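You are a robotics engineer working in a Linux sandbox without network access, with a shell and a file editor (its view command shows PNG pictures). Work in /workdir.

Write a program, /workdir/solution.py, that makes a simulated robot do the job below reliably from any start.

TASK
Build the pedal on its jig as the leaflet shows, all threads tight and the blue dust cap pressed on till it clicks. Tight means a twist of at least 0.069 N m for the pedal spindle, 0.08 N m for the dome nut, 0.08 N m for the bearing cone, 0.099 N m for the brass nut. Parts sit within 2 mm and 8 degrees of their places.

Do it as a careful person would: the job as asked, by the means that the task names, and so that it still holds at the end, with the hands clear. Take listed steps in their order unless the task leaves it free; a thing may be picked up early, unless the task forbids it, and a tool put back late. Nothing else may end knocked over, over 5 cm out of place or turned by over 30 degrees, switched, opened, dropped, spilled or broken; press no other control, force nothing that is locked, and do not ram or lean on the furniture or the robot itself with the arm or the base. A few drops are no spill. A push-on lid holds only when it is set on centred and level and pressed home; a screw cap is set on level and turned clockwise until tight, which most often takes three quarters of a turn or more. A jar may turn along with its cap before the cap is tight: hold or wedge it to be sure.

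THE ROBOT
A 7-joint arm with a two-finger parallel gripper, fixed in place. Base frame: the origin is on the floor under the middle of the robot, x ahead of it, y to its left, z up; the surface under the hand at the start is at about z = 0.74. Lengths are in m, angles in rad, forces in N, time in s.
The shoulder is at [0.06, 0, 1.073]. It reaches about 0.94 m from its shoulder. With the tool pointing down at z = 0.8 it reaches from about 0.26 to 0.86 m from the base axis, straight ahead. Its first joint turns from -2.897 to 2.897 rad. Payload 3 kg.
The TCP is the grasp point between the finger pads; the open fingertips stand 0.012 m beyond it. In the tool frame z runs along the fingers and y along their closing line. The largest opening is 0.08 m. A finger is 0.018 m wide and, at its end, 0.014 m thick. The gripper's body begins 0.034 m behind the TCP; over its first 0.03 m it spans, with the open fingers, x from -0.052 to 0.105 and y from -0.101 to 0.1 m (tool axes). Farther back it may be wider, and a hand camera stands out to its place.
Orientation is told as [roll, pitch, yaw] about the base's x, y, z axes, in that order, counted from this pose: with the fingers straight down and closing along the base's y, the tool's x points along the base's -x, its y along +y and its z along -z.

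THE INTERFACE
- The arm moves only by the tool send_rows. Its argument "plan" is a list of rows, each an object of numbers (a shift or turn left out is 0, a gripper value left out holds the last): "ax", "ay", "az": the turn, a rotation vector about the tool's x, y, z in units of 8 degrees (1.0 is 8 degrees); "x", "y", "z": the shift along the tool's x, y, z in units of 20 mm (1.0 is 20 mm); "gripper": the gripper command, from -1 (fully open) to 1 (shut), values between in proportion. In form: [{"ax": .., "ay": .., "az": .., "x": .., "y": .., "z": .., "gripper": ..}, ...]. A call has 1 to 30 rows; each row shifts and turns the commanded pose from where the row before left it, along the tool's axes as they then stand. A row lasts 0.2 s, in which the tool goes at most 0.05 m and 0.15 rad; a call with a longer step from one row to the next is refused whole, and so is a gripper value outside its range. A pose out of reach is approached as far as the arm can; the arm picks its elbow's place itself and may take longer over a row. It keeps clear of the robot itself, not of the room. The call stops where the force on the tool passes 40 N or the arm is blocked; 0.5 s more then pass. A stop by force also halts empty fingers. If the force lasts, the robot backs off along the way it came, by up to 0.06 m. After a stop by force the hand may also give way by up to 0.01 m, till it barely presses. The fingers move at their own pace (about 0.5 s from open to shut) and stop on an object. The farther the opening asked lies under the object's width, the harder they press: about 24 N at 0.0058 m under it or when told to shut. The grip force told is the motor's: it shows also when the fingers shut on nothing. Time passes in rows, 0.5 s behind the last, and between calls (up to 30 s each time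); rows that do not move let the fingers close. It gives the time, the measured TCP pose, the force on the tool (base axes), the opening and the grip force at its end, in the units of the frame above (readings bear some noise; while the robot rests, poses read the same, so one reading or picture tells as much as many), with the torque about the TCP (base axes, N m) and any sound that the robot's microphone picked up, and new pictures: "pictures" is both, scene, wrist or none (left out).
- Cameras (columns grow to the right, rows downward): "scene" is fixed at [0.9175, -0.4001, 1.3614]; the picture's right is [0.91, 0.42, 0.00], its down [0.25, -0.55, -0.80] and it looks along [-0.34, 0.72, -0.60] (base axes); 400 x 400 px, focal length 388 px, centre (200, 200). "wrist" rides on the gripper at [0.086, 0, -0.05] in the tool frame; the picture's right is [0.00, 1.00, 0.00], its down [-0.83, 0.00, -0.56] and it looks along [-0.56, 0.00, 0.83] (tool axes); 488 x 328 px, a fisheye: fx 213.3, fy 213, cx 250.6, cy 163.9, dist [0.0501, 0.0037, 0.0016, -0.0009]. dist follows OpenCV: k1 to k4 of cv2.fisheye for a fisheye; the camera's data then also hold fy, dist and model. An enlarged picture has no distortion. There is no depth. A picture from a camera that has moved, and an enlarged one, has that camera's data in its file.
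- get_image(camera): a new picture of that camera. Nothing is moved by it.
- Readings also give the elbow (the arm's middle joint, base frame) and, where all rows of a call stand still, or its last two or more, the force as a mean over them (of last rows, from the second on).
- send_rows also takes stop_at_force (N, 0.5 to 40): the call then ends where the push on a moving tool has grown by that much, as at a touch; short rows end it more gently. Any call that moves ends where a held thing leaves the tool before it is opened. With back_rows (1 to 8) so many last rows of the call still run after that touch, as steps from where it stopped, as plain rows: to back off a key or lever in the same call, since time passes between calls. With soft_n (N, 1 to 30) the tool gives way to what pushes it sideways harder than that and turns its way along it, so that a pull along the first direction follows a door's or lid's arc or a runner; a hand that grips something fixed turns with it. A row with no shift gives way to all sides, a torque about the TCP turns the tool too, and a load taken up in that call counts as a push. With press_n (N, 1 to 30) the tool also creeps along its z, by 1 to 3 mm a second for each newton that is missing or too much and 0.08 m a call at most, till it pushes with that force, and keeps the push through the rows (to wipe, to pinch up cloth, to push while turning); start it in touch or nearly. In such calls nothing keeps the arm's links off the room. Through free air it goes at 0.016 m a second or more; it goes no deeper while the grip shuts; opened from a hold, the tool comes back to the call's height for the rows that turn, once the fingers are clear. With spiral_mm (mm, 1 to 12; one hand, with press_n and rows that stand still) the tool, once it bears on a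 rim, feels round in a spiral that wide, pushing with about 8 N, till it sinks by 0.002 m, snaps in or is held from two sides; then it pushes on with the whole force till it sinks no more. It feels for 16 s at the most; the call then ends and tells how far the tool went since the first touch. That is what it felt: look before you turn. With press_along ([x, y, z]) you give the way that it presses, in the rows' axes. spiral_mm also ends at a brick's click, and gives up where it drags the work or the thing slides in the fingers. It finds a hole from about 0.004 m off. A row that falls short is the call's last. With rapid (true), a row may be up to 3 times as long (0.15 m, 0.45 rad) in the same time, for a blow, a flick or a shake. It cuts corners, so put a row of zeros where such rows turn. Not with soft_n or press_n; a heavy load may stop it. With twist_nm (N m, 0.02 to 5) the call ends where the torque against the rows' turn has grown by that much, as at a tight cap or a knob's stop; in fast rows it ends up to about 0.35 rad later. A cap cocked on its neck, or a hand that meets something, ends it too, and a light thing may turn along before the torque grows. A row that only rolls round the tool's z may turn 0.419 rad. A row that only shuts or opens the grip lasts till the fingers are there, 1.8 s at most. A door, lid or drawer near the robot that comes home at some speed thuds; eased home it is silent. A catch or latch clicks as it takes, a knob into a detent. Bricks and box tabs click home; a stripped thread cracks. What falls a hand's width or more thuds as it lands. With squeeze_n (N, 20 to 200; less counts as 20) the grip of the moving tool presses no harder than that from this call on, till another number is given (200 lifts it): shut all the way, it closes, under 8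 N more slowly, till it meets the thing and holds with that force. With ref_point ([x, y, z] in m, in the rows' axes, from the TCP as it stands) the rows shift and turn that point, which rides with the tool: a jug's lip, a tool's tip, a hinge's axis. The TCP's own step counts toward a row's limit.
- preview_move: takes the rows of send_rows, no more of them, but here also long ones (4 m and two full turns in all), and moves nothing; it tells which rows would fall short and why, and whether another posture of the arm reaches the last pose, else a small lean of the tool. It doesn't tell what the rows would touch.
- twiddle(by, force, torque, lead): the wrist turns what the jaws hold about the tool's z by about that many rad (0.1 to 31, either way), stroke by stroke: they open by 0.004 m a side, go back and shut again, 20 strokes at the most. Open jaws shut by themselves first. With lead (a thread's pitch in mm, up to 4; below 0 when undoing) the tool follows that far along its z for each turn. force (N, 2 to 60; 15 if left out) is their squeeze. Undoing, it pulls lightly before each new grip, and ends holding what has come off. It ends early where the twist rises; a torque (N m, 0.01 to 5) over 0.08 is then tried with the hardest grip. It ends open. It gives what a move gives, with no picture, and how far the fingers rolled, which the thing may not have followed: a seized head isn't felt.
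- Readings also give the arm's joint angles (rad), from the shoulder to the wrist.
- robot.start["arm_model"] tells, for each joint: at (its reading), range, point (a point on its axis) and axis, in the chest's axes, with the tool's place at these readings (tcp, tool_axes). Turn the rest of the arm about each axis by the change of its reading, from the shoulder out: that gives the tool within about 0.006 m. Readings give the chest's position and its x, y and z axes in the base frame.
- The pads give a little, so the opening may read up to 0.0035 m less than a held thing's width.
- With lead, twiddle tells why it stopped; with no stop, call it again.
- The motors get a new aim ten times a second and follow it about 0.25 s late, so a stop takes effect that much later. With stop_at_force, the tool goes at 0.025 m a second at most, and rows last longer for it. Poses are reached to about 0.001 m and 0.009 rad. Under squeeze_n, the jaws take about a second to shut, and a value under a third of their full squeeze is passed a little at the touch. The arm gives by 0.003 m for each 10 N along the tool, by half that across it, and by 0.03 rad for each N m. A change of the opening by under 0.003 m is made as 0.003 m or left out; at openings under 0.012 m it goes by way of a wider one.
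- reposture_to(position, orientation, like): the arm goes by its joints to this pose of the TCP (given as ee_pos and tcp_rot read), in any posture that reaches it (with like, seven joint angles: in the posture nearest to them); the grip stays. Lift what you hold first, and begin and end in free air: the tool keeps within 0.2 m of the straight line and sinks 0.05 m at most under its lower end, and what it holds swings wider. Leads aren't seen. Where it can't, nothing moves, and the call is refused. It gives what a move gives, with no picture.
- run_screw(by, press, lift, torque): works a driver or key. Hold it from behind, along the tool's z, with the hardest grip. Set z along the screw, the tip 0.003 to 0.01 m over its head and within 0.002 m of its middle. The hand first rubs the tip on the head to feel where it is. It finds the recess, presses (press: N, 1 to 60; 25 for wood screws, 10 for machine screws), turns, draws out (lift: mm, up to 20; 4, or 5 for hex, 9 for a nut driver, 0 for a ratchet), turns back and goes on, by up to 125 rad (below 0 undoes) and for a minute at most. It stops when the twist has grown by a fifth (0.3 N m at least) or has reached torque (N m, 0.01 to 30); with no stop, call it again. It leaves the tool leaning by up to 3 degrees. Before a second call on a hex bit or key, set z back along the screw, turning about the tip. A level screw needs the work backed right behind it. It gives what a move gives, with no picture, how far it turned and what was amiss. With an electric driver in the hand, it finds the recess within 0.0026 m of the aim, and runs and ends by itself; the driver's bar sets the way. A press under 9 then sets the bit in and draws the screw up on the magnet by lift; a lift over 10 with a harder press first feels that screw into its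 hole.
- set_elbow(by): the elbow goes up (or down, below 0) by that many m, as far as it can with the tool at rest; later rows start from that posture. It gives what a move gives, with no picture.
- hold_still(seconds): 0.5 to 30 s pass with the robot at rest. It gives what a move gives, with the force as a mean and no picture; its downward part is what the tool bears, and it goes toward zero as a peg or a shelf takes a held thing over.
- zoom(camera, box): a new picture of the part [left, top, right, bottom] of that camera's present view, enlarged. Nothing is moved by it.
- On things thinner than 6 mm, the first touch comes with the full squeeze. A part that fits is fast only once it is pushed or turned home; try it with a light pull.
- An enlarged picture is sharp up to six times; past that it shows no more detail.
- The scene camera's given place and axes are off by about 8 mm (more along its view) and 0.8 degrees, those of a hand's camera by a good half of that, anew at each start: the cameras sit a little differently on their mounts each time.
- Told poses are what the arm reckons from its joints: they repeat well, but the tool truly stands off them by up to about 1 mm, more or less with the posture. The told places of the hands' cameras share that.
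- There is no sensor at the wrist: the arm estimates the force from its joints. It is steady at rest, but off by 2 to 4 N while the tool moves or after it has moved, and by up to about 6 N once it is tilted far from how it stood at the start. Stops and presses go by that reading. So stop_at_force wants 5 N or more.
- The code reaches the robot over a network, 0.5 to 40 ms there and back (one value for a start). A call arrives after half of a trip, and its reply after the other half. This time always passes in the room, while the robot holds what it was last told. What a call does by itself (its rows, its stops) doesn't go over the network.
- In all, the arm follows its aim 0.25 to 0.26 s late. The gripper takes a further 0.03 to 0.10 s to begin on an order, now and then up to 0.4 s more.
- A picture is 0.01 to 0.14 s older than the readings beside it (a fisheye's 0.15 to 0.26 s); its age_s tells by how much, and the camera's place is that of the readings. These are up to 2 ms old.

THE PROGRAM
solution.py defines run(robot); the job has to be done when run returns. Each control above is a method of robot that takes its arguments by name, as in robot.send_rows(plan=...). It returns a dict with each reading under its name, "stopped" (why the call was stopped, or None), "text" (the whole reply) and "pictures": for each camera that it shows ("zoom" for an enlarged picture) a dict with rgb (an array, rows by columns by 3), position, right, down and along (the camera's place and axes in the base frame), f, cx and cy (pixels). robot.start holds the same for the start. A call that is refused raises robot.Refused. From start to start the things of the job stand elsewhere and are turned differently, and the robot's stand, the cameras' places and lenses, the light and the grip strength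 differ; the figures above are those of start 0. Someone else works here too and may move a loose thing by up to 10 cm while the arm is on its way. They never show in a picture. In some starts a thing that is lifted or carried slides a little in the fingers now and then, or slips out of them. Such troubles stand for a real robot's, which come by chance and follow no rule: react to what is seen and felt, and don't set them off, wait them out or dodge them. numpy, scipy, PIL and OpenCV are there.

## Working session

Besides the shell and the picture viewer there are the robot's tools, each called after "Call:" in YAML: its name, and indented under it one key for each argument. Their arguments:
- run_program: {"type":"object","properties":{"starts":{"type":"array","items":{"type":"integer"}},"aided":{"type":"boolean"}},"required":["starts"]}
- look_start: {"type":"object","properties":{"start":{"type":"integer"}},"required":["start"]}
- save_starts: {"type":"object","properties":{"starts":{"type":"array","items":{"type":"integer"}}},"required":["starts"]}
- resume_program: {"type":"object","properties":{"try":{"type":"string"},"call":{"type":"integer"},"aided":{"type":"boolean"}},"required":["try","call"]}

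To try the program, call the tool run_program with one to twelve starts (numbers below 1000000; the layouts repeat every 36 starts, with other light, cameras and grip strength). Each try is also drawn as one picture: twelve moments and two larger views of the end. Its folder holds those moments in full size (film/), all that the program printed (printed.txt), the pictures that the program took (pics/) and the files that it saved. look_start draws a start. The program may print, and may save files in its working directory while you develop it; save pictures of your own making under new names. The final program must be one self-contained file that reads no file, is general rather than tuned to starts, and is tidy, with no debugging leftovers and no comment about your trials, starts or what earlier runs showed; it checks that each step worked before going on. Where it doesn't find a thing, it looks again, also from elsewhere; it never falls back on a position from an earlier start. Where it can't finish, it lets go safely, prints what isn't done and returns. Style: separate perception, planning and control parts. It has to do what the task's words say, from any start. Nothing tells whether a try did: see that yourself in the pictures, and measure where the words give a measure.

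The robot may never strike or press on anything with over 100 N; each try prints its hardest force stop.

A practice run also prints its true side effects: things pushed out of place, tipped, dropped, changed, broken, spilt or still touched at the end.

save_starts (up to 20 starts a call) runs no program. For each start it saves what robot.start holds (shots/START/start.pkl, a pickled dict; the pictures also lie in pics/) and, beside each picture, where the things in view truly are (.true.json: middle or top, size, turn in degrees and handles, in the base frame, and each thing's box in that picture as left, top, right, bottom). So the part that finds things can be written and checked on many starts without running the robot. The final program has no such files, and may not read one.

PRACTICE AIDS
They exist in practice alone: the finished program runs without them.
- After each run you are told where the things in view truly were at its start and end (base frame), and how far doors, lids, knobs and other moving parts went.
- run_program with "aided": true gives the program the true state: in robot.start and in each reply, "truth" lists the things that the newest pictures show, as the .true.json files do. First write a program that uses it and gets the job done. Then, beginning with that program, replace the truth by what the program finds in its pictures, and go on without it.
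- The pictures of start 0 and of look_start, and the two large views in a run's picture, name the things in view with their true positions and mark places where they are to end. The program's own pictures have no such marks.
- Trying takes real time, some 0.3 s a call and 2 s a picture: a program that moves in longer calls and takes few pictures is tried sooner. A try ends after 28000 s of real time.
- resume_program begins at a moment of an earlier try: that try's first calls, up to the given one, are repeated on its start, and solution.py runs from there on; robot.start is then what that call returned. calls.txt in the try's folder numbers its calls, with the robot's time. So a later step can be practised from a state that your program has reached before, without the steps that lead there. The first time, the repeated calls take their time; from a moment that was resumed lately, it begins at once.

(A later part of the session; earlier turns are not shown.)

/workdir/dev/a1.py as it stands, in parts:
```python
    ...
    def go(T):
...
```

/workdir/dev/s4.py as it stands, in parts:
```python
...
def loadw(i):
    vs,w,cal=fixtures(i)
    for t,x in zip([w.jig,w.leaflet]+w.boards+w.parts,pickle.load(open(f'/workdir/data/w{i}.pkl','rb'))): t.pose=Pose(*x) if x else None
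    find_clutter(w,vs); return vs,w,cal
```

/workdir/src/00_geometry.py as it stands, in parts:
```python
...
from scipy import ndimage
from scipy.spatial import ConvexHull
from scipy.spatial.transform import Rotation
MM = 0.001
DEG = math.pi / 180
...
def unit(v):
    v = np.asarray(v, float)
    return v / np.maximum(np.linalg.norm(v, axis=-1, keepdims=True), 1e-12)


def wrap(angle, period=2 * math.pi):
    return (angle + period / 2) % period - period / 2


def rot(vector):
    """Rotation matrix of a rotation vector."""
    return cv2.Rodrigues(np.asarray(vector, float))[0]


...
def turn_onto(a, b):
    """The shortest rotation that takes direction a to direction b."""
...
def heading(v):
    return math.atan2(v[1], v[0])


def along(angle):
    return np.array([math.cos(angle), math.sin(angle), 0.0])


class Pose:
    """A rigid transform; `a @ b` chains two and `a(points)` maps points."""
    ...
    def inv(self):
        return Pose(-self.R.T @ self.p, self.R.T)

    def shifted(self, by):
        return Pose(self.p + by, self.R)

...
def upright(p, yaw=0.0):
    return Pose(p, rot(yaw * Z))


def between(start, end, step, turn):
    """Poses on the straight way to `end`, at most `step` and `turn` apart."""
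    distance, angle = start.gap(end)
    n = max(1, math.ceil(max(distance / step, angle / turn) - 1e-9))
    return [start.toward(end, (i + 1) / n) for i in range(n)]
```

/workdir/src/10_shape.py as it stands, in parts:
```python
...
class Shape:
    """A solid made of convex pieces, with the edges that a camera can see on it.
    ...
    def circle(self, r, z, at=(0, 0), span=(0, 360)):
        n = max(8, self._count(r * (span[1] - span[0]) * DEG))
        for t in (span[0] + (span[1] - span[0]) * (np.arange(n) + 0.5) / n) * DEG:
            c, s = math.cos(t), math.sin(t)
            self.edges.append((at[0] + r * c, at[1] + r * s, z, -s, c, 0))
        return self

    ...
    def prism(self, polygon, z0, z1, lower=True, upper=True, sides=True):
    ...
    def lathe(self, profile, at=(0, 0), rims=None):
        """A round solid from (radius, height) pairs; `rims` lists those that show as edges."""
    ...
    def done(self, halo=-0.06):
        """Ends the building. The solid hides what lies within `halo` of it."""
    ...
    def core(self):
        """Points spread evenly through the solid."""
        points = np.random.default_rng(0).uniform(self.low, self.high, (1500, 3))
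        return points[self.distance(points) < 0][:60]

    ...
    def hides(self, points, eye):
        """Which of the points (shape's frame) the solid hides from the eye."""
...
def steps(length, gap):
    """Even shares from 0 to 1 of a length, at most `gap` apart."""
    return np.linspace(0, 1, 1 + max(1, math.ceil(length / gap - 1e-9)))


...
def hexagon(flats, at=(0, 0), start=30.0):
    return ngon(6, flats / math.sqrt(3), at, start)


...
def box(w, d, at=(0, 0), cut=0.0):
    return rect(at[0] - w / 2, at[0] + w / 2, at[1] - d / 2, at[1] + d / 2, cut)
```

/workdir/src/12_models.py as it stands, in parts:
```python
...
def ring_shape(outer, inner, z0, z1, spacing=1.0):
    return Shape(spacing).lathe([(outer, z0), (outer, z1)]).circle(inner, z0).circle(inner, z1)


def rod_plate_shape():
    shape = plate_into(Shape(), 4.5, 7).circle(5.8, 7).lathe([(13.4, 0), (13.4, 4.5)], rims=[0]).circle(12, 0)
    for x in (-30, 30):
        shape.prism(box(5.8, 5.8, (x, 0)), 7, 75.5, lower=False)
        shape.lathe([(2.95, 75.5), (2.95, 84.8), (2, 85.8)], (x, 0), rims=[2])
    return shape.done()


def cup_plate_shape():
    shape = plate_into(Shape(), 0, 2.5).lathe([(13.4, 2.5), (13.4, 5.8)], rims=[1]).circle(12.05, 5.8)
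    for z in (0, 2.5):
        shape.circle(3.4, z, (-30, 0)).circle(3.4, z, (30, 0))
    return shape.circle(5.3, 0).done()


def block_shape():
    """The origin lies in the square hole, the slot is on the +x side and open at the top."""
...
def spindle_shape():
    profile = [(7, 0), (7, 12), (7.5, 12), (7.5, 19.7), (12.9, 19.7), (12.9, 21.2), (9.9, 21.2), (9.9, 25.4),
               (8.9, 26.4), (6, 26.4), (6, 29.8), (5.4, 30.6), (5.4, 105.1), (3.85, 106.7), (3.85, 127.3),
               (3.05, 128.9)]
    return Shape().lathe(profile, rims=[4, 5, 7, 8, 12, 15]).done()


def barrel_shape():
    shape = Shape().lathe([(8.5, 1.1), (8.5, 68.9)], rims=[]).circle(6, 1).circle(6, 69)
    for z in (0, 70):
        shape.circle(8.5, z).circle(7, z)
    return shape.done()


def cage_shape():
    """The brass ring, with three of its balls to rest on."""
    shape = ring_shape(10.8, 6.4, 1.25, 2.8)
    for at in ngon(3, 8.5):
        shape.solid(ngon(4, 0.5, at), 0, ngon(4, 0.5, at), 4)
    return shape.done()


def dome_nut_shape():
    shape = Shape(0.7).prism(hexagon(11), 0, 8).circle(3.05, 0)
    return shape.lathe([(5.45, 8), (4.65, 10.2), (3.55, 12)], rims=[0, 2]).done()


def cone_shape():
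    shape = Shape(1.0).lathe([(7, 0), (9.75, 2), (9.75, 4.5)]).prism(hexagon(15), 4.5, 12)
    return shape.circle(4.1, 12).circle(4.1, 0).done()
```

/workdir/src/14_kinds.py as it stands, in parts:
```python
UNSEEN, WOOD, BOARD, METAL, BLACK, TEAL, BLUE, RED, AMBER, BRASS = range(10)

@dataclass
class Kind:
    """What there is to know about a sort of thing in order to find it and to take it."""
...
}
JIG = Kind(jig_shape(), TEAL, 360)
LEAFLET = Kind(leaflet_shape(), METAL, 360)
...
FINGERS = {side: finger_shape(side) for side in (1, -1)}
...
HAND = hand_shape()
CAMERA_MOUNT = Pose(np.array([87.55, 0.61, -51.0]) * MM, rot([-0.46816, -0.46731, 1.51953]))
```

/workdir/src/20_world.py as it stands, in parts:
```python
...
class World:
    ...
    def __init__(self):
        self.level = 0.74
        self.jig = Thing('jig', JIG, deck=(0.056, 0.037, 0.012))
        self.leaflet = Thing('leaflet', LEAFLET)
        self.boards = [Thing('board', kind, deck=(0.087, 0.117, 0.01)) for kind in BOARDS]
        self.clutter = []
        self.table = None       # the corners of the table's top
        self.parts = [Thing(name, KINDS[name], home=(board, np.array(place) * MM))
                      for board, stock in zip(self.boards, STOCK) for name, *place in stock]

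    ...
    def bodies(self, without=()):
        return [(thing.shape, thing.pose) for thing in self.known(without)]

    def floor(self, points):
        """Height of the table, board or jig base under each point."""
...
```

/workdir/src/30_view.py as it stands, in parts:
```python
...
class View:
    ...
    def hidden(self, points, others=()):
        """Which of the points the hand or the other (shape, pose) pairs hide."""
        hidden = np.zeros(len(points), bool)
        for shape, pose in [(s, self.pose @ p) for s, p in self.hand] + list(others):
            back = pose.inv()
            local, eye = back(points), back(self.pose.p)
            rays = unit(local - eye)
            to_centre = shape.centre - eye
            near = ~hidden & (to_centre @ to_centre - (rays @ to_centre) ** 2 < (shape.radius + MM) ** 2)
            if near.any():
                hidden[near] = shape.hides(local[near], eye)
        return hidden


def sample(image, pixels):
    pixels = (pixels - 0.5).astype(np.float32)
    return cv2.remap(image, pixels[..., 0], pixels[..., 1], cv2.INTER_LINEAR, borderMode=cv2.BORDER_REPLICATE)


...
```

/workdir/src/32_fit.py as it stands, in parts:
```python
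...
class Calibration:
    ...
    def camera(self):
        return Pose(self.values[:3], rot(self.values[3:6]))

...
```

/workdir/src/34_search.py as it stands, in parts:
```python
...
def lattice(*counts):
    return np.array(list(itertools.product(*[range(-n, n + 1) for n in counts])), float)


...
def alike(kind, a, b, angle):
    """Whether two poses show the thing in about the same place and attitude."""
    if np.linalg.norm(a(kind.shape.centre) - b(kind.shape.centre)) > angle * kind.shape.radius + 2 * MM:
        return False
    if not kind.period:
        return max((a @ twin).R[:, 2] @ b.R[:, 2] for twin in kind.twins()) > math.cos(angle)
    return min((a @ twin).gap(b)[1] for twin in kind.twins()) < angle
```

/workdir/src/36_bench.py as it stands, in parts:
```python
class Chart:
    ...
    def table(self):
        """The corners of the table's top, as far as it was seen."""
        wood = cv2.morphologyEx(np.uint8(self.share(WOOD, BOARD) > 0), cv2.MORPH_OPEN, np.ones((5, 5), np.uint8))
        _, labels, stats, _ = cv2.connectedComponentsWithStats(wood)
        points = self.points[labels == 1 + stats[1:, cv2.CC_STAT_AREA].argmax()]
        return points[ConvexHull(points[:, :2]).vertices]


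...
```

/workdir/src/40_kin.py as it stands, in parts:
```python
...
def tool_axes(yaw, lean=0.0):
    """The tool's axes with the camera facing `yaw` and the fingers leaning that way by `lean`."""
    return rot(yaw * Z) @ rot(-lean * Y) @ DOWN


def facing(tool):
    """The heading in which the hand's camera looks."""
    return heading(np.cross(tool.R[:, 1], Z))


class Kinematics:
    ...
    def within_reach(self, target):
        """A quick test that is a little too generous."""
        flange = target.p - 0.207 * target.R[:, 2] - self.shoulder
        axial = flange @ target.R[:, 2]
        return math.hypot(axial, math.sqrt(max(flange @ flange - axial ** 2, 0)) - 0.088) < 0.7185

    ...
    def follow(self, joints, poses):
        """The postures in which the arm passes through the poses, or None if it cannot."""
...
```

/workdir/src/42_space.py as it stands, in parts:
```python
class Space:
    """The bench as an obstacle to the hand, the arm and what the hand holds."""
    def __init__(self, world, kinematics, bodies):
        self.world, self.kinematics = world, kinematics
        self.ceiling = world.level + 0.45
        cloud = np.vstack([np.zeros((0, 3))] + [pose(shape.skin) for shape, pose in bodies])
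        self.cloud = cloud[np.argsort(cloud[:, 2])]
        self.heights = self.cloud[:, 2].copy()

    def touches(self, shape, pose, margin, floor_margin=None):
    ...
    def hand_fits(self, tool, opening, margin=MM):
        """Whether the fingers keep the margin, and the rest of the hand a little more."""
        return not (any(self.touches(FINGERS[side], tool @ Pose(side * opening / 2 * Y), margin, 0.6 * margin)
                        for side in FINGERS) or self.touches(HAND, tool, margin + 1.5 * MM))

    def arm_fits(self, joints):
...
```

```bash
cd /workdir; grep -h -o "heard[^|]*" runs/*/log.txt | sort | uniq -c | head; grep -h -o "stopped: [^|]*" runs/*/log.txt | sed 's/[0-9.]\+/N/g' | sort | uniq -c | cut -c1-260
python3 - <<'EOF'
s=open('src/14_kinds.py').read()
a=s.index('@dataclass\nclass Kind'); b=s.index('JIG = Kind(')
s=s[:a]+'''@dataclass(eq=False)
class Kind:
    """What there is to know about a sort of thing in order to find it and to take it."""

    shape: Shape
    colour: int
    period: int = 0         # degrees about its axis after which it looks the same; 0 if it is round
    rests: tuple = ()       # directions, other than its axis, that point up when it lies still
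    pinches: tuple = ()     # closing line, width and contact points (mm) of each way to grip it; best first
    reversible: bool = False    # whether it works either way up
    squeeze: float = 200    # the hardest grip that it may get (N)

    def orientations(self, step, ups=None):
        """Its attitudes on a level surface, about `step` apart."""
        for up in ups or (Z, *self.rests):
            on_end = abs(up[2]) == 1
            period = self.period * DEG if on_end else 2 * math.pi
            for share in steps(period, step)[1:]:
                yield rot(share * period * Z) @ turn_onto(up, Z)

    @functools.cached_property
    def turns(self):
        """The turns about its axis that leave it looking the same."""
        return [Pose(R=rot(angle * DEG * Z)) for angle in range(0, 360, self.period or 15)]

    @functools.cached_property
    def twins(self):
        """The same with its reversals."""
        return self.turns + [pose.turned(math.pi * X, self.shape.centre) for pose in self.turns if self.reversible]

    def nearest_rest(self, up):
        """The direction nearest to `up` (its own axes) that points up in one of its rests."""
        turns = [twin.R for twin in self.twins] + [rot(heading(up) * Z)] * (not self.period)
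        return max((R @ unit(rest) for rest in (Z, *self.rests) for R in turns), key=lambda rest: rest @ up)


KINDS = {
    'spindle': Kind(spindle_shape(), BLACK, 0, [(1, 0, -0.09)], [(X, 10.8, [(0, 0, 96), (0, 0, 70)])]),
    'seal': Kind(ring_shape(14.1, 10.1, 0, 4.5).done(), RED, 0, [], [(X, 28.2, [(0, 0, 3)])], True, 20),
    'cage': Kind(cage_shape(), BOARD, 0, [], [(X, 21.6, [(0, 0, 2.5)])], True, 20),
    'rod plate': Kind(rod_plate_shape(), METAL, 180, [(0, 0.98, -0.18), (0.98, 0, -0.19)],
                      [(X, 65.8, [(0, 0, 68), (0, 0, 50), (0, 0, 30)]), (Y, 5.8, [(30, 0, 66), (30, 0, 40)])]),
    'barrel': Kind(barrel_shape(), METAL, 0, [X], [(X, 17, [(0, 0, 61), (0, 0, 45)])], True),
    'block': Kind(block_shape(), BLACK, 360, [-Z, X, -X, Y, -Y],
                  [(Y, 25.4, [(3, 0, 60), (3, 0, 48), (3, 0, 35), (3, 0, 12)]),
                   (X, 28.7, [(3.35, 0, 60), (3.35, 0, 45), (3.35, 0, 15)]), (Z, 69.8, [(3, 0, 34.9)])]),
    'reflector': Kind(Shape().prism(box(3.7, 15.6), 0, 57.9).done(), AMBER, 180, [X],
                      [(Y, 15.6, [(0, 0, 55), (0, 0, 42)]), (X, 3.7, [(0, 0, 53)])], True, 20),
    'cup plate': Kind(cup_plate_shape(), METAL, 180, [-Z], [(Y, 34, [(0, 0, 2)]), (Y, 28.2, [(32, 0, 2)])]),
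    'dome nut': Kind(dome_nut_shape(), METAL, 60, [-Z, X], [(X, 11, [(0, 0, 5.5)]), (Y, 12.7, [(0, 0, 5)])]),
    'cone': Kind(cone_shape(), BLACK, 60, [-Z, (0.96, 0, -0.29)], [(X, 15, [(0, 0, 9.5)]), (Y, 19.5, [(0, 0, 4)])]),
    'washer': Kind(ring_shape(9, 4.8, 0, 2).done(), METAL, 0, [], [(X, 18, [(0, 0, 2)])], True, 20),
    'brass nut': Kind(Shape(1.0).prism(hexagon(13), 0, 7).circle(4.1, 7).circle(4.1, 0).done(), BRASS, 60,
                      [X], [(X, 13, [(0, 0, 5)]), (Y, 15, [(0, 0, 3.5)])], True),
    'cap': Kind(Shape().lathe([(15.5, 0), (15.5, 24.1), (12, 28.1)]).circle(13.4, 0).done(), BLUE, 0,
                [-Z, X], [(X, 31, [(0, 0, 19), (0, 0, 13), (0, 0, 7)])], squeeze=20),
}
'''+s[b:]
open('src/14_kinds.py','w').write(s)
s=open('src/34_search.py').read()
s=s.replace("kind.twins()","kind.twins")
s=s.replace("        return max((a @ twin).R[:, 2] @ b.R[:, 2] for twin in kind.twins) > math.cos(angle)","        cosine = a.R[:, 2] @ b.R[:, 2]\n        return (abs(cosine) if kind.reversible else cosine) > math.cos(angle)")
open('src/34_search.py','w').write(s)
s=open('src/30_view.py').read()
a=s.index("        hidden = np.zeros(len(points), bool)"); b=s.index("def sample(")
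s=s[:a]+'''        return hidden_from(self.pose.p, points, [(s, self.pose @ p) for s, p in self.hand] + list(others))


def hidden_from(eye, points, bodies):
    """Which of the points the (shape, pose) pairs hide from an eye."""
    hidden, rays = np.zeros(len(points), bool), unit(points - eye)
    for shape, pose in bodies:
        to_centre = pose(shape.centre) - eye
        near = ~hidden & (to_centre @ to_centre - (rays @ to_centre) ** 2 < (shape.radius + MM) ** 2)
        if near.any():
            back = pose.inv()
            hidden[near] = shape.hides(back(points[near]), back(eye))
    return hidden


'''+s[b:]
open('src/30_view.py','w').write(s)
s=open('src/42_space.py').read()
s=s.replace("margin, 0.6 * margin)\n","margin, floor_margin)\n").replace('''        return not (any(self.touches(FINGERS''','''        floor_margin = margin if margin > 4 * MM else min(0.55 * margin, 0.9 * MM)
        return not (any(self.touches(FINGERS''')
s=s.replace('''        self.ceiling = world.level + 0.45
''','''        self.bodies = bodies
        self.ceiling = world.level + 0.45
''')
open('src/42_space.py','w').write(s)
EOF
cat > src/16_steps.py <<'EOF'


@dataclass(frozen=True)
class Thread:
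    """How a part is screwed on. Heights are in mm."""

    pitch: float
    torque: float       # well above the least that counts as tight (N m)
    bites: float        # height of its foot above the bench where the thread begins to hold it up
    grip: float         # height of the TCP above its foot while it is turned
    lowest: float = 0   # height above the bench under which the turning fingers would meet other parts


@dataclass(frozen=True)
class Step:
    """A step of the leaflet. Heights are those of the part's foot above the bench, in mm."""

    part: str
    mate: int           # the step whose part it goes onto; None for the jig
    x: float            # its place along the mate's x axis
    turn: float         # degrees between its x axis and the mate's
    entry: float        # where it meets the mate
    release: float      # from where down it may be let go
    seat: float
    thread: Thread = None
    snaps: bool = False


DOME_THREAD = Thread(1.0, 0.13, 145.5, 13.5, 156.5)
STEPS = (
    Step('spindle', None, 0, 0, 46.3, 43, 34.4, Thread(1.2, 0.12, 41.2, 100)),
    Step('seal', 0, 0, 0, 163.3, 135, 55.7),
    Step('cage', 0, 0, 0, 163.3, 135, 60.6),
    Step('rod plate', 0, 0, 0, 159, 64, 60.3),
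    Step('barrel', 0, 0, 0, 163.3, 110, 67.4),
    Step('block', 3, 30, 0, 146.1, 108, 67.2),
    Step('block', 3, -30, 180, 146.1, 108, 67.2),
    Step('reflector', 5, 13.35, 0, 137, 104, 77),
    Step('reflector', 6, 13.35, 0, 137, 104, 77),
    Step('cup plate', 3, 0, 0, 163.3, 141.5, 137),
    Step('dome nut', 3, 30, 0, 146.1, 147.2, 139.3, DOME_THREAD),
    Step('dome nut', 3, -30, 0, 146.1, 147.2, 139.3, DOME_THREAD),
    Step('cage', 0, 0, 0, 163.3, 153, 140),
    Step('cone', 0, 0, 0, 163.3, 157, 142.6, Thread(1.0, 0.13, 149.5, 17.5)),
    Step('washer', 0, 0, 0, 163.3, 160, 154.5),
    Step('brass nut', 0, 0, 0, 163.3, 163.8, 156.4, Thread(1.0, 0.16, 162.4, 13)),
    Step('cap', 0, 0, 0, 163.3, 147, 139.5, snaps=True),
)
SWEEP = 110 * DEG   # of one stroke on a thread, centred where the jaws close across the pedal
EOF
python3 - <<'EOF'
s=open('/workdir/src/20_world.py').read()
s=s.replace("        self.table = None ","        self.built = []         # the parts of the steps that are done\n        self.table = None ")
s+='''
    def loose(self):
        return [part for part in self.parts if part not in self.built]

    def mate(self, step):
        return self.jig if step.mate is None else self.built[step.mate]

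    def seat(self, step, height=None):
        """The pose of a step's part in line with its mate's mouth, at its seat or another height (mm)."""
        mate = self.mate(step).pose
        mouth = mate([step.x * MM, 0, self.level + step.entry * MM - mate.p[2]])
        height = step.seat if height is None else height
        yaw = mate.yaw if self.mate(step).kind.period else self.jig.pose.yaw
        return upright([*mouth[:2], self.level + height * MM], yaw + step.turn * DEG)

    def height(self, pose):
        """Of a pose above the bench, in mm."""
        return (pose.p[2] - self.level) / MM

    def settled(self, part, pose):
        """The nearest pose in which the part rests flat, on its peg or on what is under it."""
        centre = pose(part.shape.centre)
        R = turn_onto(pose.R @ part.kind.nearest_rest(pose.R[2]), Z) @ pose.R
        pose = Pose(centre - R @ part.shape.centre, R)
        corners = pose(part.shape.hull)
        lowest = corners[:, 2].min()
        floors = [self.floor(centre)]
        for other in self.parts:
            board, place = other.home
            if other.kind is part.kind and np.linalg.norm((board.pose(place) - centre)[:2]) < 6 * MM:
                floors.append(self.level + place[2])
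        drop = min((lowest - floor for floor in floors), key=abs)
        return pose.shifted(-drop * Z) if abs(drop) < 4 * MM else pose
'''
open('/workdir/src/20_world.py','w').write(s)
EOF
cat > src/44_grasp.py <<'EOF'


@dataclass(eq=False)
class Grip:
    """One way in which the jaws can hold a kind of part."""

    hold: Pose          # the part in the tool's frame
    contact: np.ndarray     # the point of the part that lies between the pads
    width: float
    coaxial: bool       # whether the tool can screw the part on
    cost: float


@dataclass
class Stop:
    """A place where the jaws open or shut, reached by a straight way down."""

    tool: Pose
    rise: float         # length of the way down
    opening: float
    joints: np.ndarray
    cost: float


@dataclass
class Plan:
    pose: Pose          # the part's pose as the grip takes it
    grip: Grip
    pick: Stop
    place: Stop
    direct: bool        # whether the part goes onto the pedal, or else onto the table

    @property
    def cost(self):
        return self.grip.cost + self.pick.cost + self.place.cost


# Points of the pad (tool's x and z, mm) that can take the contact, and what each costs.
PADS = ((0, 4, 0), (0, 8, 0.3), (4, 7.5, 0.9), (-4, 7.5, 0.9), (0, 10.5, 3), (5, 10.3, 4), (-5, 10.3, 4))
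# Gap between each open finger and the part, margin to other things, and what each costs.
ROOMS = ((1.8 * MM, 0.8 * MM, 2.5), (3 * MM, 1.6 * MM, 0.9), (5 * MM, 3.5 * MM, 0))
DETOUR = 12     # the cost of setting a part down on the way
HOVER = 9       # mm over its mate at which a part is lined up


@functools.cache
def grips(kind):
    found = []
    for i, (line, width, points) in enumerate(kind.pinches):
        down = X if line[2] else -Z
        base = np.column_stack([np.cross(line, down), line, down])
        for j, point in enumerate(np.array(points) * MM):
            sides = (0, 180) if point[:2].any() else (0,)
            for lean, side in itertools.product(range(-180, 180, 5), sides):
                R = base @ rot(lean * DEG * Y) @ rot(side * DEG * Z)
                for x, z, cost in PADS:
                    hold = Pose(point - R @ [x * MM, 0, z * MM], R).inv()
                    found.append(Grip(hold, point, width * MM, i == lean == x == 0, 1.5 * i + 0.5 * j + cost))
    return found


def lean_of(tool):
    return math.acos(np.clip(-tool.R[2, 2], -1, 1))


def wrist_cost(joints):
    """Prefers postures with the last joint near the middle of its range and the arm not at full stretch."""
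    return 0.08 * (joints[6] + 0.785) ** 2 + 0.15 * joints[2] ** 2 + 3 * max(0, 0.85 - joints[3])


class Planner:
    """Finds grips that suit both the place where a part lies and the place where it is to go."""

    def __init__(self, world, kinematics):
        self.world, self.kinematics = world, kinematics
        self.failures = []      # tool poses at which a grasp went wrong

    def space(self, without=()):
        return Space(self.world, self.kinematics, self.world.bodies(without))

    def plan(self, part, step, ignoring=()):
        """The best way to get a part to its step or, without a step or a direct way, to a better spot."""
        space = self.space([part, *ignoring])
        alone = Space(self.world, self.kinematics, [(part.shape, part.pose)])
        spots = self.spots(part, space)
        picks = functools.cache(lambda pose, grip: self.pick(space, alone, pose, grip))
        candidates = self.candidates(part)
        best = self.cheapest(candidates, picks, lambda grip: self.install(space, part, grip, step), True) if step else None
        if best is None or best.cost > DETOUR:
            other = self.cheapest(candidates, picks, lambda grip: self.set_down(space, part, grip, spots), False)
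            if best is None or other and other.cost + DETOUR < best.cost:
                best = other
        return best

    def cheapest(self, candidates, picks, place, direct):
        place, best, patience = functools.cache(place), None, 30
        bounds = [cost + (self.lean_cost(grip) if direct else self.landing(grip, kind)[0])
                  for cost, _, grip, kind in candidates]
        for i in np.argsort(bounds):
            _, pose, grip, _ = candidates[i]
            if bounds[i] > (best.cost if best else 60) or patience == 0:
                break
            if picks(pose, grip) and place(grip):
                plan = Plan(pose, grip, picks(pose, grip), place(grip), direct)
                best = plan if best is None or plan.cost < best.cost else best
                patience -= 1
        return best

    def candidates(self, part):
        """Grips of the part where it lies that keep the hand above the table, with their least costs."""
        kind, pose = part.kind, part.pose
        if not kind.period:
            toward = pose.R[2] if 10 * DEG < pose.tilt < 170 * DEG else self.world.jig.pose.R[:, 0] @ pose.R
            pose = pose @ Pose(R=rot(heading(toward) * Z))
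        options = grips(kind)
        tools = [grip.hold.inv() for grip in options]
        Rs, ps = np.array([tool.R for tool in tools]), np.array([tool.p for tool in tools])
        outline = np.vstack([HAND.hull, FINGERS[1].hull, FINGERS[-1].hull])
        found = []
        for twin in kind.twins:
            seen_as = pose @ twin
            ups = seen_as.R[2] @ Rs
            lean, slant = np.arccos(np.clip(-ups[:, 2], -1, 1)), np.arcsin(np.clip(np.abs(ups[:, 1]), 0, 1))
            low = (ups @ outline.T).min(1) + seen_as(ps)[:, 2]
            for i in np.flatnonzero((lean < 66 * DEG) & (slant < 32 * DEG) & (low > self.world.level + 0.4 * MM)):
                found.append((options[i].cost + self.pick_cost(lean[i], slant[i]), seen_as, options[i], kind))
        return found

    @staticmethod
    def pick_cost(lean, slant):
        return (lean / (30 * DEG)) ** 2 + lean / (60 * DEG) + (slant / (15 * DEG)) ** 2

    @staticmethod
    def lean_cost(grip):
        lean = lean_of(grip.hold)
        return (lean / (30 * DEG)) ** 2 + lean / (60 * DEG) if lean < 96 * DEG else math.inf

    @staticmethod
    def room(space, tools, width):
        """The widest opening with which the hand fits at all the poses, and its cost; or None."""
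        found = None
        for gap, margin, cost in ROOMS:
            opening = min(max(width + 2 * gap, 0.0125), 0.08)
            if not all(space.hand_fits(tool, opening, margin) for tool in tools):
                break
            found = opening, cost
        return found

    @staticmethod
    def shade(space, tool, points):
        """The share of the points that other things hide from the hand's camera."""
        return np.mean(hidden_from((tool @ CAMERA_MOUNT).p, points, space.bodies))

    def stop(self, space, tool, rise, width, cost, turned=()):
        """The stop at a tool pose, if the hand and the arm can get down to it."""
        above = [tool.shifted(height * MM * Z) for height in (0, 7, 15, 30, 50, 80, 120)]
        room = self.kinematics.within_reach(tool) and self.room(space, above + list(turned), width)
        if not room:
            return None
        top = tool.shifted(rise * Z)
        joints = space.posture(top)
        postures = joints is not None and self.kinematics.follow(joints, between(top, tool, 0.05, 1) + list(turned))
        if not postures or not space.arm_fits(postures[-1]):
            return None
        return Stop(tool, rise, room[0], joints, cost + room[1] + wrist_cost(joints))

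    def pick(self, space, alone, pose, grip):
        tool, (shape, _) = pose @ grip.hold.inv(), alone.bodies[0]
        if not (self.kinematics.within_reach(tool) and space.hand_fits(tool, grip.width + 3.6 * MM, 0.8 * MM)
                and alone.hand_fits(tool, grip.width + 1.4 * MM, 0.4 * MM)):
            return None
        rise = max(pose(shape.hull)[:, 2].max() - tool.p[2] + 0.022, 0.02)
        cost = self.pick_cost(lean_of(tool), math.asin(abs(tool.R[2, 1])))
        cost += sum(4 for failed in self.failures if np.dot(tool.gap(failed), (50, 3)) < 1)
        stop = self.stop(space, tool, rise, grip.width, cost)
        if stop is None or not all(alone.hand_fits(tool.shifted(s * rise * Z), stop.opening) for s in (0.25, 0.5, 0.75)):
            return None
        stop.cost += 3 * self.shade(space, tool.shifted(rise * Z), pose(shape.core[:12]))
        return stop

    def install(self, space, part, grip, step):
        """The best stop at which the hand can let a part go onto the pedal."""
        world, thread = self.world, step.thread
        if thread and grip.coaxial:
            return self.screw_stop(space, step, grip.hold.p[2] + (thread.bites + 0.5) * MM, grip.width)
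        if thread and step.entry - thread.bites < 4:
            return None
        lowest = thread.bites if thread else step.seat
        heights = lowest + (step.release - lowest) * steps(step.release - lowest, 2.5)
        crowd = Space(world, self.kinematics, [(p.shape, p.pose) for p in world.loose() if (p.shape, p.pose) in space.bodies])
        found = []
        for turn in part.kind.turns[::1 if part.kind.period else 2]:
            seats = [world.seat(step, height) @ turn for height in heights]
            tools = [seat @ grip.hold.inv() for seat in seats]
            if any(crowd.touches(part.shape, seat, 3 * MM) for seat in seats[::3]):
                return None
            for gap, margin, _ in ROOMS[:0:-1] + ROOMS[:1]:
                fitting = list(itertools.takewhile(
                    lambda tool: space.hand_fits(tool, grip.width + 2 * gap, margin), tools[::-1]))
                if fitting:
                    drop = heights[-len(fitting)] - lowest
                    rise = (step.entry + HOVER - lowest - drop) * MM
                    cost = self.lean_cost(grip) + 0.5 * math.log1p(drop / 5) + 3 * bool(thread)
                    found.append((cost + abs(tools[0].R[:, 1] @ world.jig.pose.R[:, 0]) * 0.2, fitting[-1], rise, seats[0]))
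        best = None
        for cost, tool, rise, seat in sorted(found, key=lambda option: option[0]):
            stop = (best is None or cost < best.cost) and self.stop(space, tool, rise, grip.width, cost)
            if stop:
                stop.cost += self.shade(space, tool, seat(part.shape.core[:12]))
                best = stop if best is None or stop.cost < best.cost else best
        return best

    def screw_stop(self, space, step, height, width):
        """The stop from which the strokes on a thread begin, with the TCP that high above the bench."""
        found = []
        for middle in (0, math.pi):
            tool = Pose(self.world.seat(step, height / MM).p, tool_axes(self.world.jig.pose.yaw + middle + SWEEP / 2))
            turned = [tool.turned(-share * SWEEP * Z) for share in (0.33, 0.67, 1)]
            found.append(self.stop(space, tool, (step.entry + HOVER - step.thread.bites) * MM, width, 0, turned))
        return min(filter(None, found), key=lambda stop: stop.cost, default=None)

    @staticmethod
    @functools.cache
    def landing(grip, kind):
        """The cost, the hand's lean and the TCP's height for setting a part down as upright as can be."""
        size = kind.shape.high - kind.shape.low
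        leans = np.arange(-55, 56, 5) * DEG
        ups = np.stack([-np.sin(leans), 0 * leans, -np.cos(leans)], 1)
        heights = -(ups @ grip.hold(kind.shape.hull).T).min(1)
        clear = heights + np.minimum((ups @ HAND.hull.T).min(1) - 3 * MM, (ups @ FINGERS[1].hull.T).min(1) - 0.7 * MM) > 0
        best = math.inf, 0, 0
        for lean, up, height in zip(leans[clear], ups[clear] @ grip.hold.R, heights[clear]):
            rest = kind.nearest_rest(up)
            topple, on_end = math.acos(min(1, rest @ up)) / DEG, abs(rest[2]) > 0.9
            if topple < (6 if on_end and size[2] > 0.035 else 24) and not (on_end and size.min() < 0.22 * size[2]):
                tilt = 1 - (abs(rest[2]) if kind.reversible else rest[2])
                best = min(best, (14 * tilt + 0.15 * topple + (lean / (30 * DEG)) ** 2, lean, height))
        return best

    def spots(self, part, space):
        """Bare places on the table within easy reach, roomiest first."""
        world, points = self.world, self.world.jig.pose(0.02 * lattice(19, 15, 0))
        edge = np.array([cv2.pointPolygonTest(np.float32(world.table[:, :2]), point[:2], True) for point in points])
        gap = cKDTree(space.cloud[:, :2]).query(points[:, :2])[0] - part.shape.radius / 2
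        tall = cKDTree(space.cloud[space.heights > world.level + 0.04, :2]).query(points[:, :2])[0]
        reach = np.linalg.norm((points - self.kinematics.shoulder)[:, :2], axis=1)
        from_jig = np.linalg.norm(points - world.jig.pose.p, axis=1)
        merit = np.minimum(gap, 0.05) + 0.5 * np.minimum(tall, 0.11) + 0.4 * np.minimum(edge, 0.09) - 0.03 * from_jig \
            - 0.4 * np.maximum(np.abs(reach - 0.57) - 0.1, 0)
        merit[(edge < 0.045) | (gap < 0.02) | (from_jig < 0.1) | (reach > 0.76)] = -np.inf
        found = []
        while len(found) < 6 and merit.max() > -np.inf:
            found.append(points[merit.argmax()])
            merit[np.linalg.norm(points - found[-1], axis=1) < 0.045] = -np.inf
        return found

    def set_down(self, space, part, grip, spots):
        """The best stop at which the hand can leave a part on the table."""
        cost, lean, height = self.landing(grip, part.kind)
        if cost == math.inf:
            return None
        for rank, spot in enumerate(spots):
            found = []
            for yaw in heading(spot - self.kinematics.shoulder) + np.arange(-180, 180, 30) * DEG:
                tool = Pose(spot + (height + 0.3 * MM) * Z, tool_axes(yaw, lean))
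                tool = tool.shifted((spot - (tool @ grip.hold)(part.shape.centre)) * [1, 1, 0])
                found.append(self.stop(space, tool, 0.02, grip.width, cost + 0.3 * rank))
            if any(found):
                return min(filter(None, found), key=lambda stop: stop.cost)
        return None

    def viewpoint(self, space, points, joints, other_eye=None):
        """A tool pose and posture for a clear, near look at the points, from another side than `other_eye`."""
        centre, top = points.mean(0), points[:, 2].max()
        options = []
        for yaw, (back, lean), height in itertools.product(
                np.arange(0, 360, 20) * DEG, ((0.01, 0), (0.06, 0), (0.06, 20), (0, -15)), (0.035, 0.07, 0.11, 0.16, 0.22)):
            tool = Pose([*(centre - back * along(yaw))[:2], top + height], tool_axes(yaw, lean * DEG))
            sight = (tool @ CAMERA_MOUNT).p - centre
            cost = 14 * np.linalg.norm(sight) + abs(lean) / 40 + 3 * max(0, 0.6 - unit(sight)[2])
            if other_eye is not None:
                apart = math.acos(np.clip(unit(sight) @ unit(other_eye - centre), -1, 1))
                cost += 5 * max(0, 0.75 - apart) + 0.3 * apart
            options.append((cost, tool))
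        best = math.inf, None
        for cost, tool in sorted(options, key=lambda option: option[0]):
            if cost < best[0] and self.kinematics.within_reach(tool) and space.hand_fits(tool, 0.08, 10 * MM):
                cost += 5 * self.shade(space, tool, points)
                posture = space.posture(tool) if cost < best[0] else None
                if posture is not None:
                    cost += 0.15 * abs(posture - joints).max() + 3 * max(0, 0.85 - posture[3])
                    best = min(best, (cost, (tool, posture)), key=lambda option: option[0])
        return best[1]
EOF
sed -i 's/from scipy.spatial import ConvexHull/from scipy.spatial import ConvexHull, cKDTree/; /^from scipy import ndimage/d' src/00_geometry.py
cd dev; cat > p1.py <<'EOF'
from s4 import *
import sys
def desc(w,p):
    if p is None: return 'NONE'
    g=p.grip; f=lambda t:'f%d l%d'%(wrap(facing(t)-w.jig.pose.yaw)/DEG,np.sign(-t.R[2,0])*lean_of(t)/DEG)
    return '%s c%.1f w%.0f pad%s pick %s o%.0f > %s z%.0f o%.0f'%('D' if p.direct else 'T',p.cost,g.width*1e3,np.round(g.hold(g.contact)[::2]*1e3).astype(int),f(p.pick.tool),p.pick.opening*1e3,f(p.place.tool),w.height(p.place.tool@g.hold),p.place.opening*1e3)
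if __name__=='__main__':
 for i in list(map(int,sys.argv[2:])) or SEEN:
    vs,w,cal=loadw(i); pl=Planner(w,cal.kinematics); print('==',i); T=time.time()
    for p in w.parts:
        s=w.settled(p,p.pose)
        if s.gap(p.pose)[1]<(20 if p.shape.radius<0.02 else 6 if p.name=='cup plate' else 3)*DEG: p.pose=s
    for k,st in enumerate(STEPS):
        part=[p for p in w.loose() if p.name==st.part][0]
        for n in range(4):
            t=time.time(); p=pl.plan(part,st); t=time.time()-t
            if p is None or not p.direct or p.cost>float(sys.argv[1]) or t>2: print('  ',k,st.part,'tilt %d'%(part.pose.tilt/DEG),desc(w,p),'%.1fs'%t)
            if p is None or p.direct: break
            part.pose=w.settled(part,p.place.tool@p.grip.hold)
        part.pose=w.seat(st); w.built.append(part)
    print('   total %.0f s'%(time.time()-T))
EOF
python3 p1.py 0 1
```

```text
      1 heard: thud
      1 heard: thud, thud 
     25 stopped: the jaws are shut, and hold nothing
      8 stopped: the twist at the wrist rose to the torque asked for
== 1
   0 spindle tilt 0 D c0.9 w11 pad[0 4] pick f135 l0 o21 > f54 l0 z42 o21 0.6s
   1 seal tilt 0 D c3.9 w28 pad[0 4] pick f149 l0 o38 > f-180 l0 z128 o38 0.8s
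   2 cage tilt 0 D c2.4 w22 pad[0 4] pick f149 l0 o32 > f-180 l0 z130 o32 0.9s
   3 rod plate tilt 0 D c0.6 w66 pad[0 4] pick f160 l0 o76 > f90 l0 z64 o76 0.5s
   4 barrel tilt 0 D c1.7 w17 pad[0 4] pick f135 l0 o27 > f149 l0 z70 o27 0.9s
   5 block tilt 90 D c15.1 w25 pad[0 8] pick f-89 l-20 o29 > f0 l70 z108 o31 4.6s
   6 block tilt 0 D c0.9 w25 pad[0 4] pick f-164 l5 o35 > f0 l4 z67 o35 1.0s
   7 reflector tilt 0 D c3.0 w16 pad[0 4] pick f-177 l0 o26 > f-180 l0 z94 o26 1.5s
   8 reflector tilt 0 D c2.9 w16 pad[0 4] pick f177 l0 o26 > f-180 l0 z94 o26 0.9s
   9 cup plate tilt 0 D c0.5 w34 pad[0 4] pick f-177 l0 o44 > f-180 l0 z137 o44 0.2s
   10 dome nut tilt 0 D c1.3 w11 pad[0 8] pick f128 l0 o21 > f54 l0 z146 o17 0.5s
   11 dome nut tilt 0 D c3.8 w11 pad[0 8] pick f95 l0 o15 > f54 l0 z146 o17 0.1s
   12 cage tilt 0 D c2.5 w22 pad[0 4] pick f135 l0 o32 > f-180 l0 z153 o32 0.5s
   13 cone tilt 0 D c1.7 w15 pad[0 8] pick f149 l0 o25 > f54 l0 z150 o25 1.2s
   14 washer tilt 0 D c1.6 w18 pad[0 4] pick f90 l0 o28 > f-180 l0 z154 o28 0.8s
   15 brass nut tilt 0 D c1.9 w13 pad[0 8] pick f89 l0 o23 > f54 l0 z163 o23 1.7s
   16 cap tilt 0 D c0.7 w31 pad[0 4] pick f105 l0 o41 > f-180 l0 z140 o41 1.0s
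   total 18 s
```

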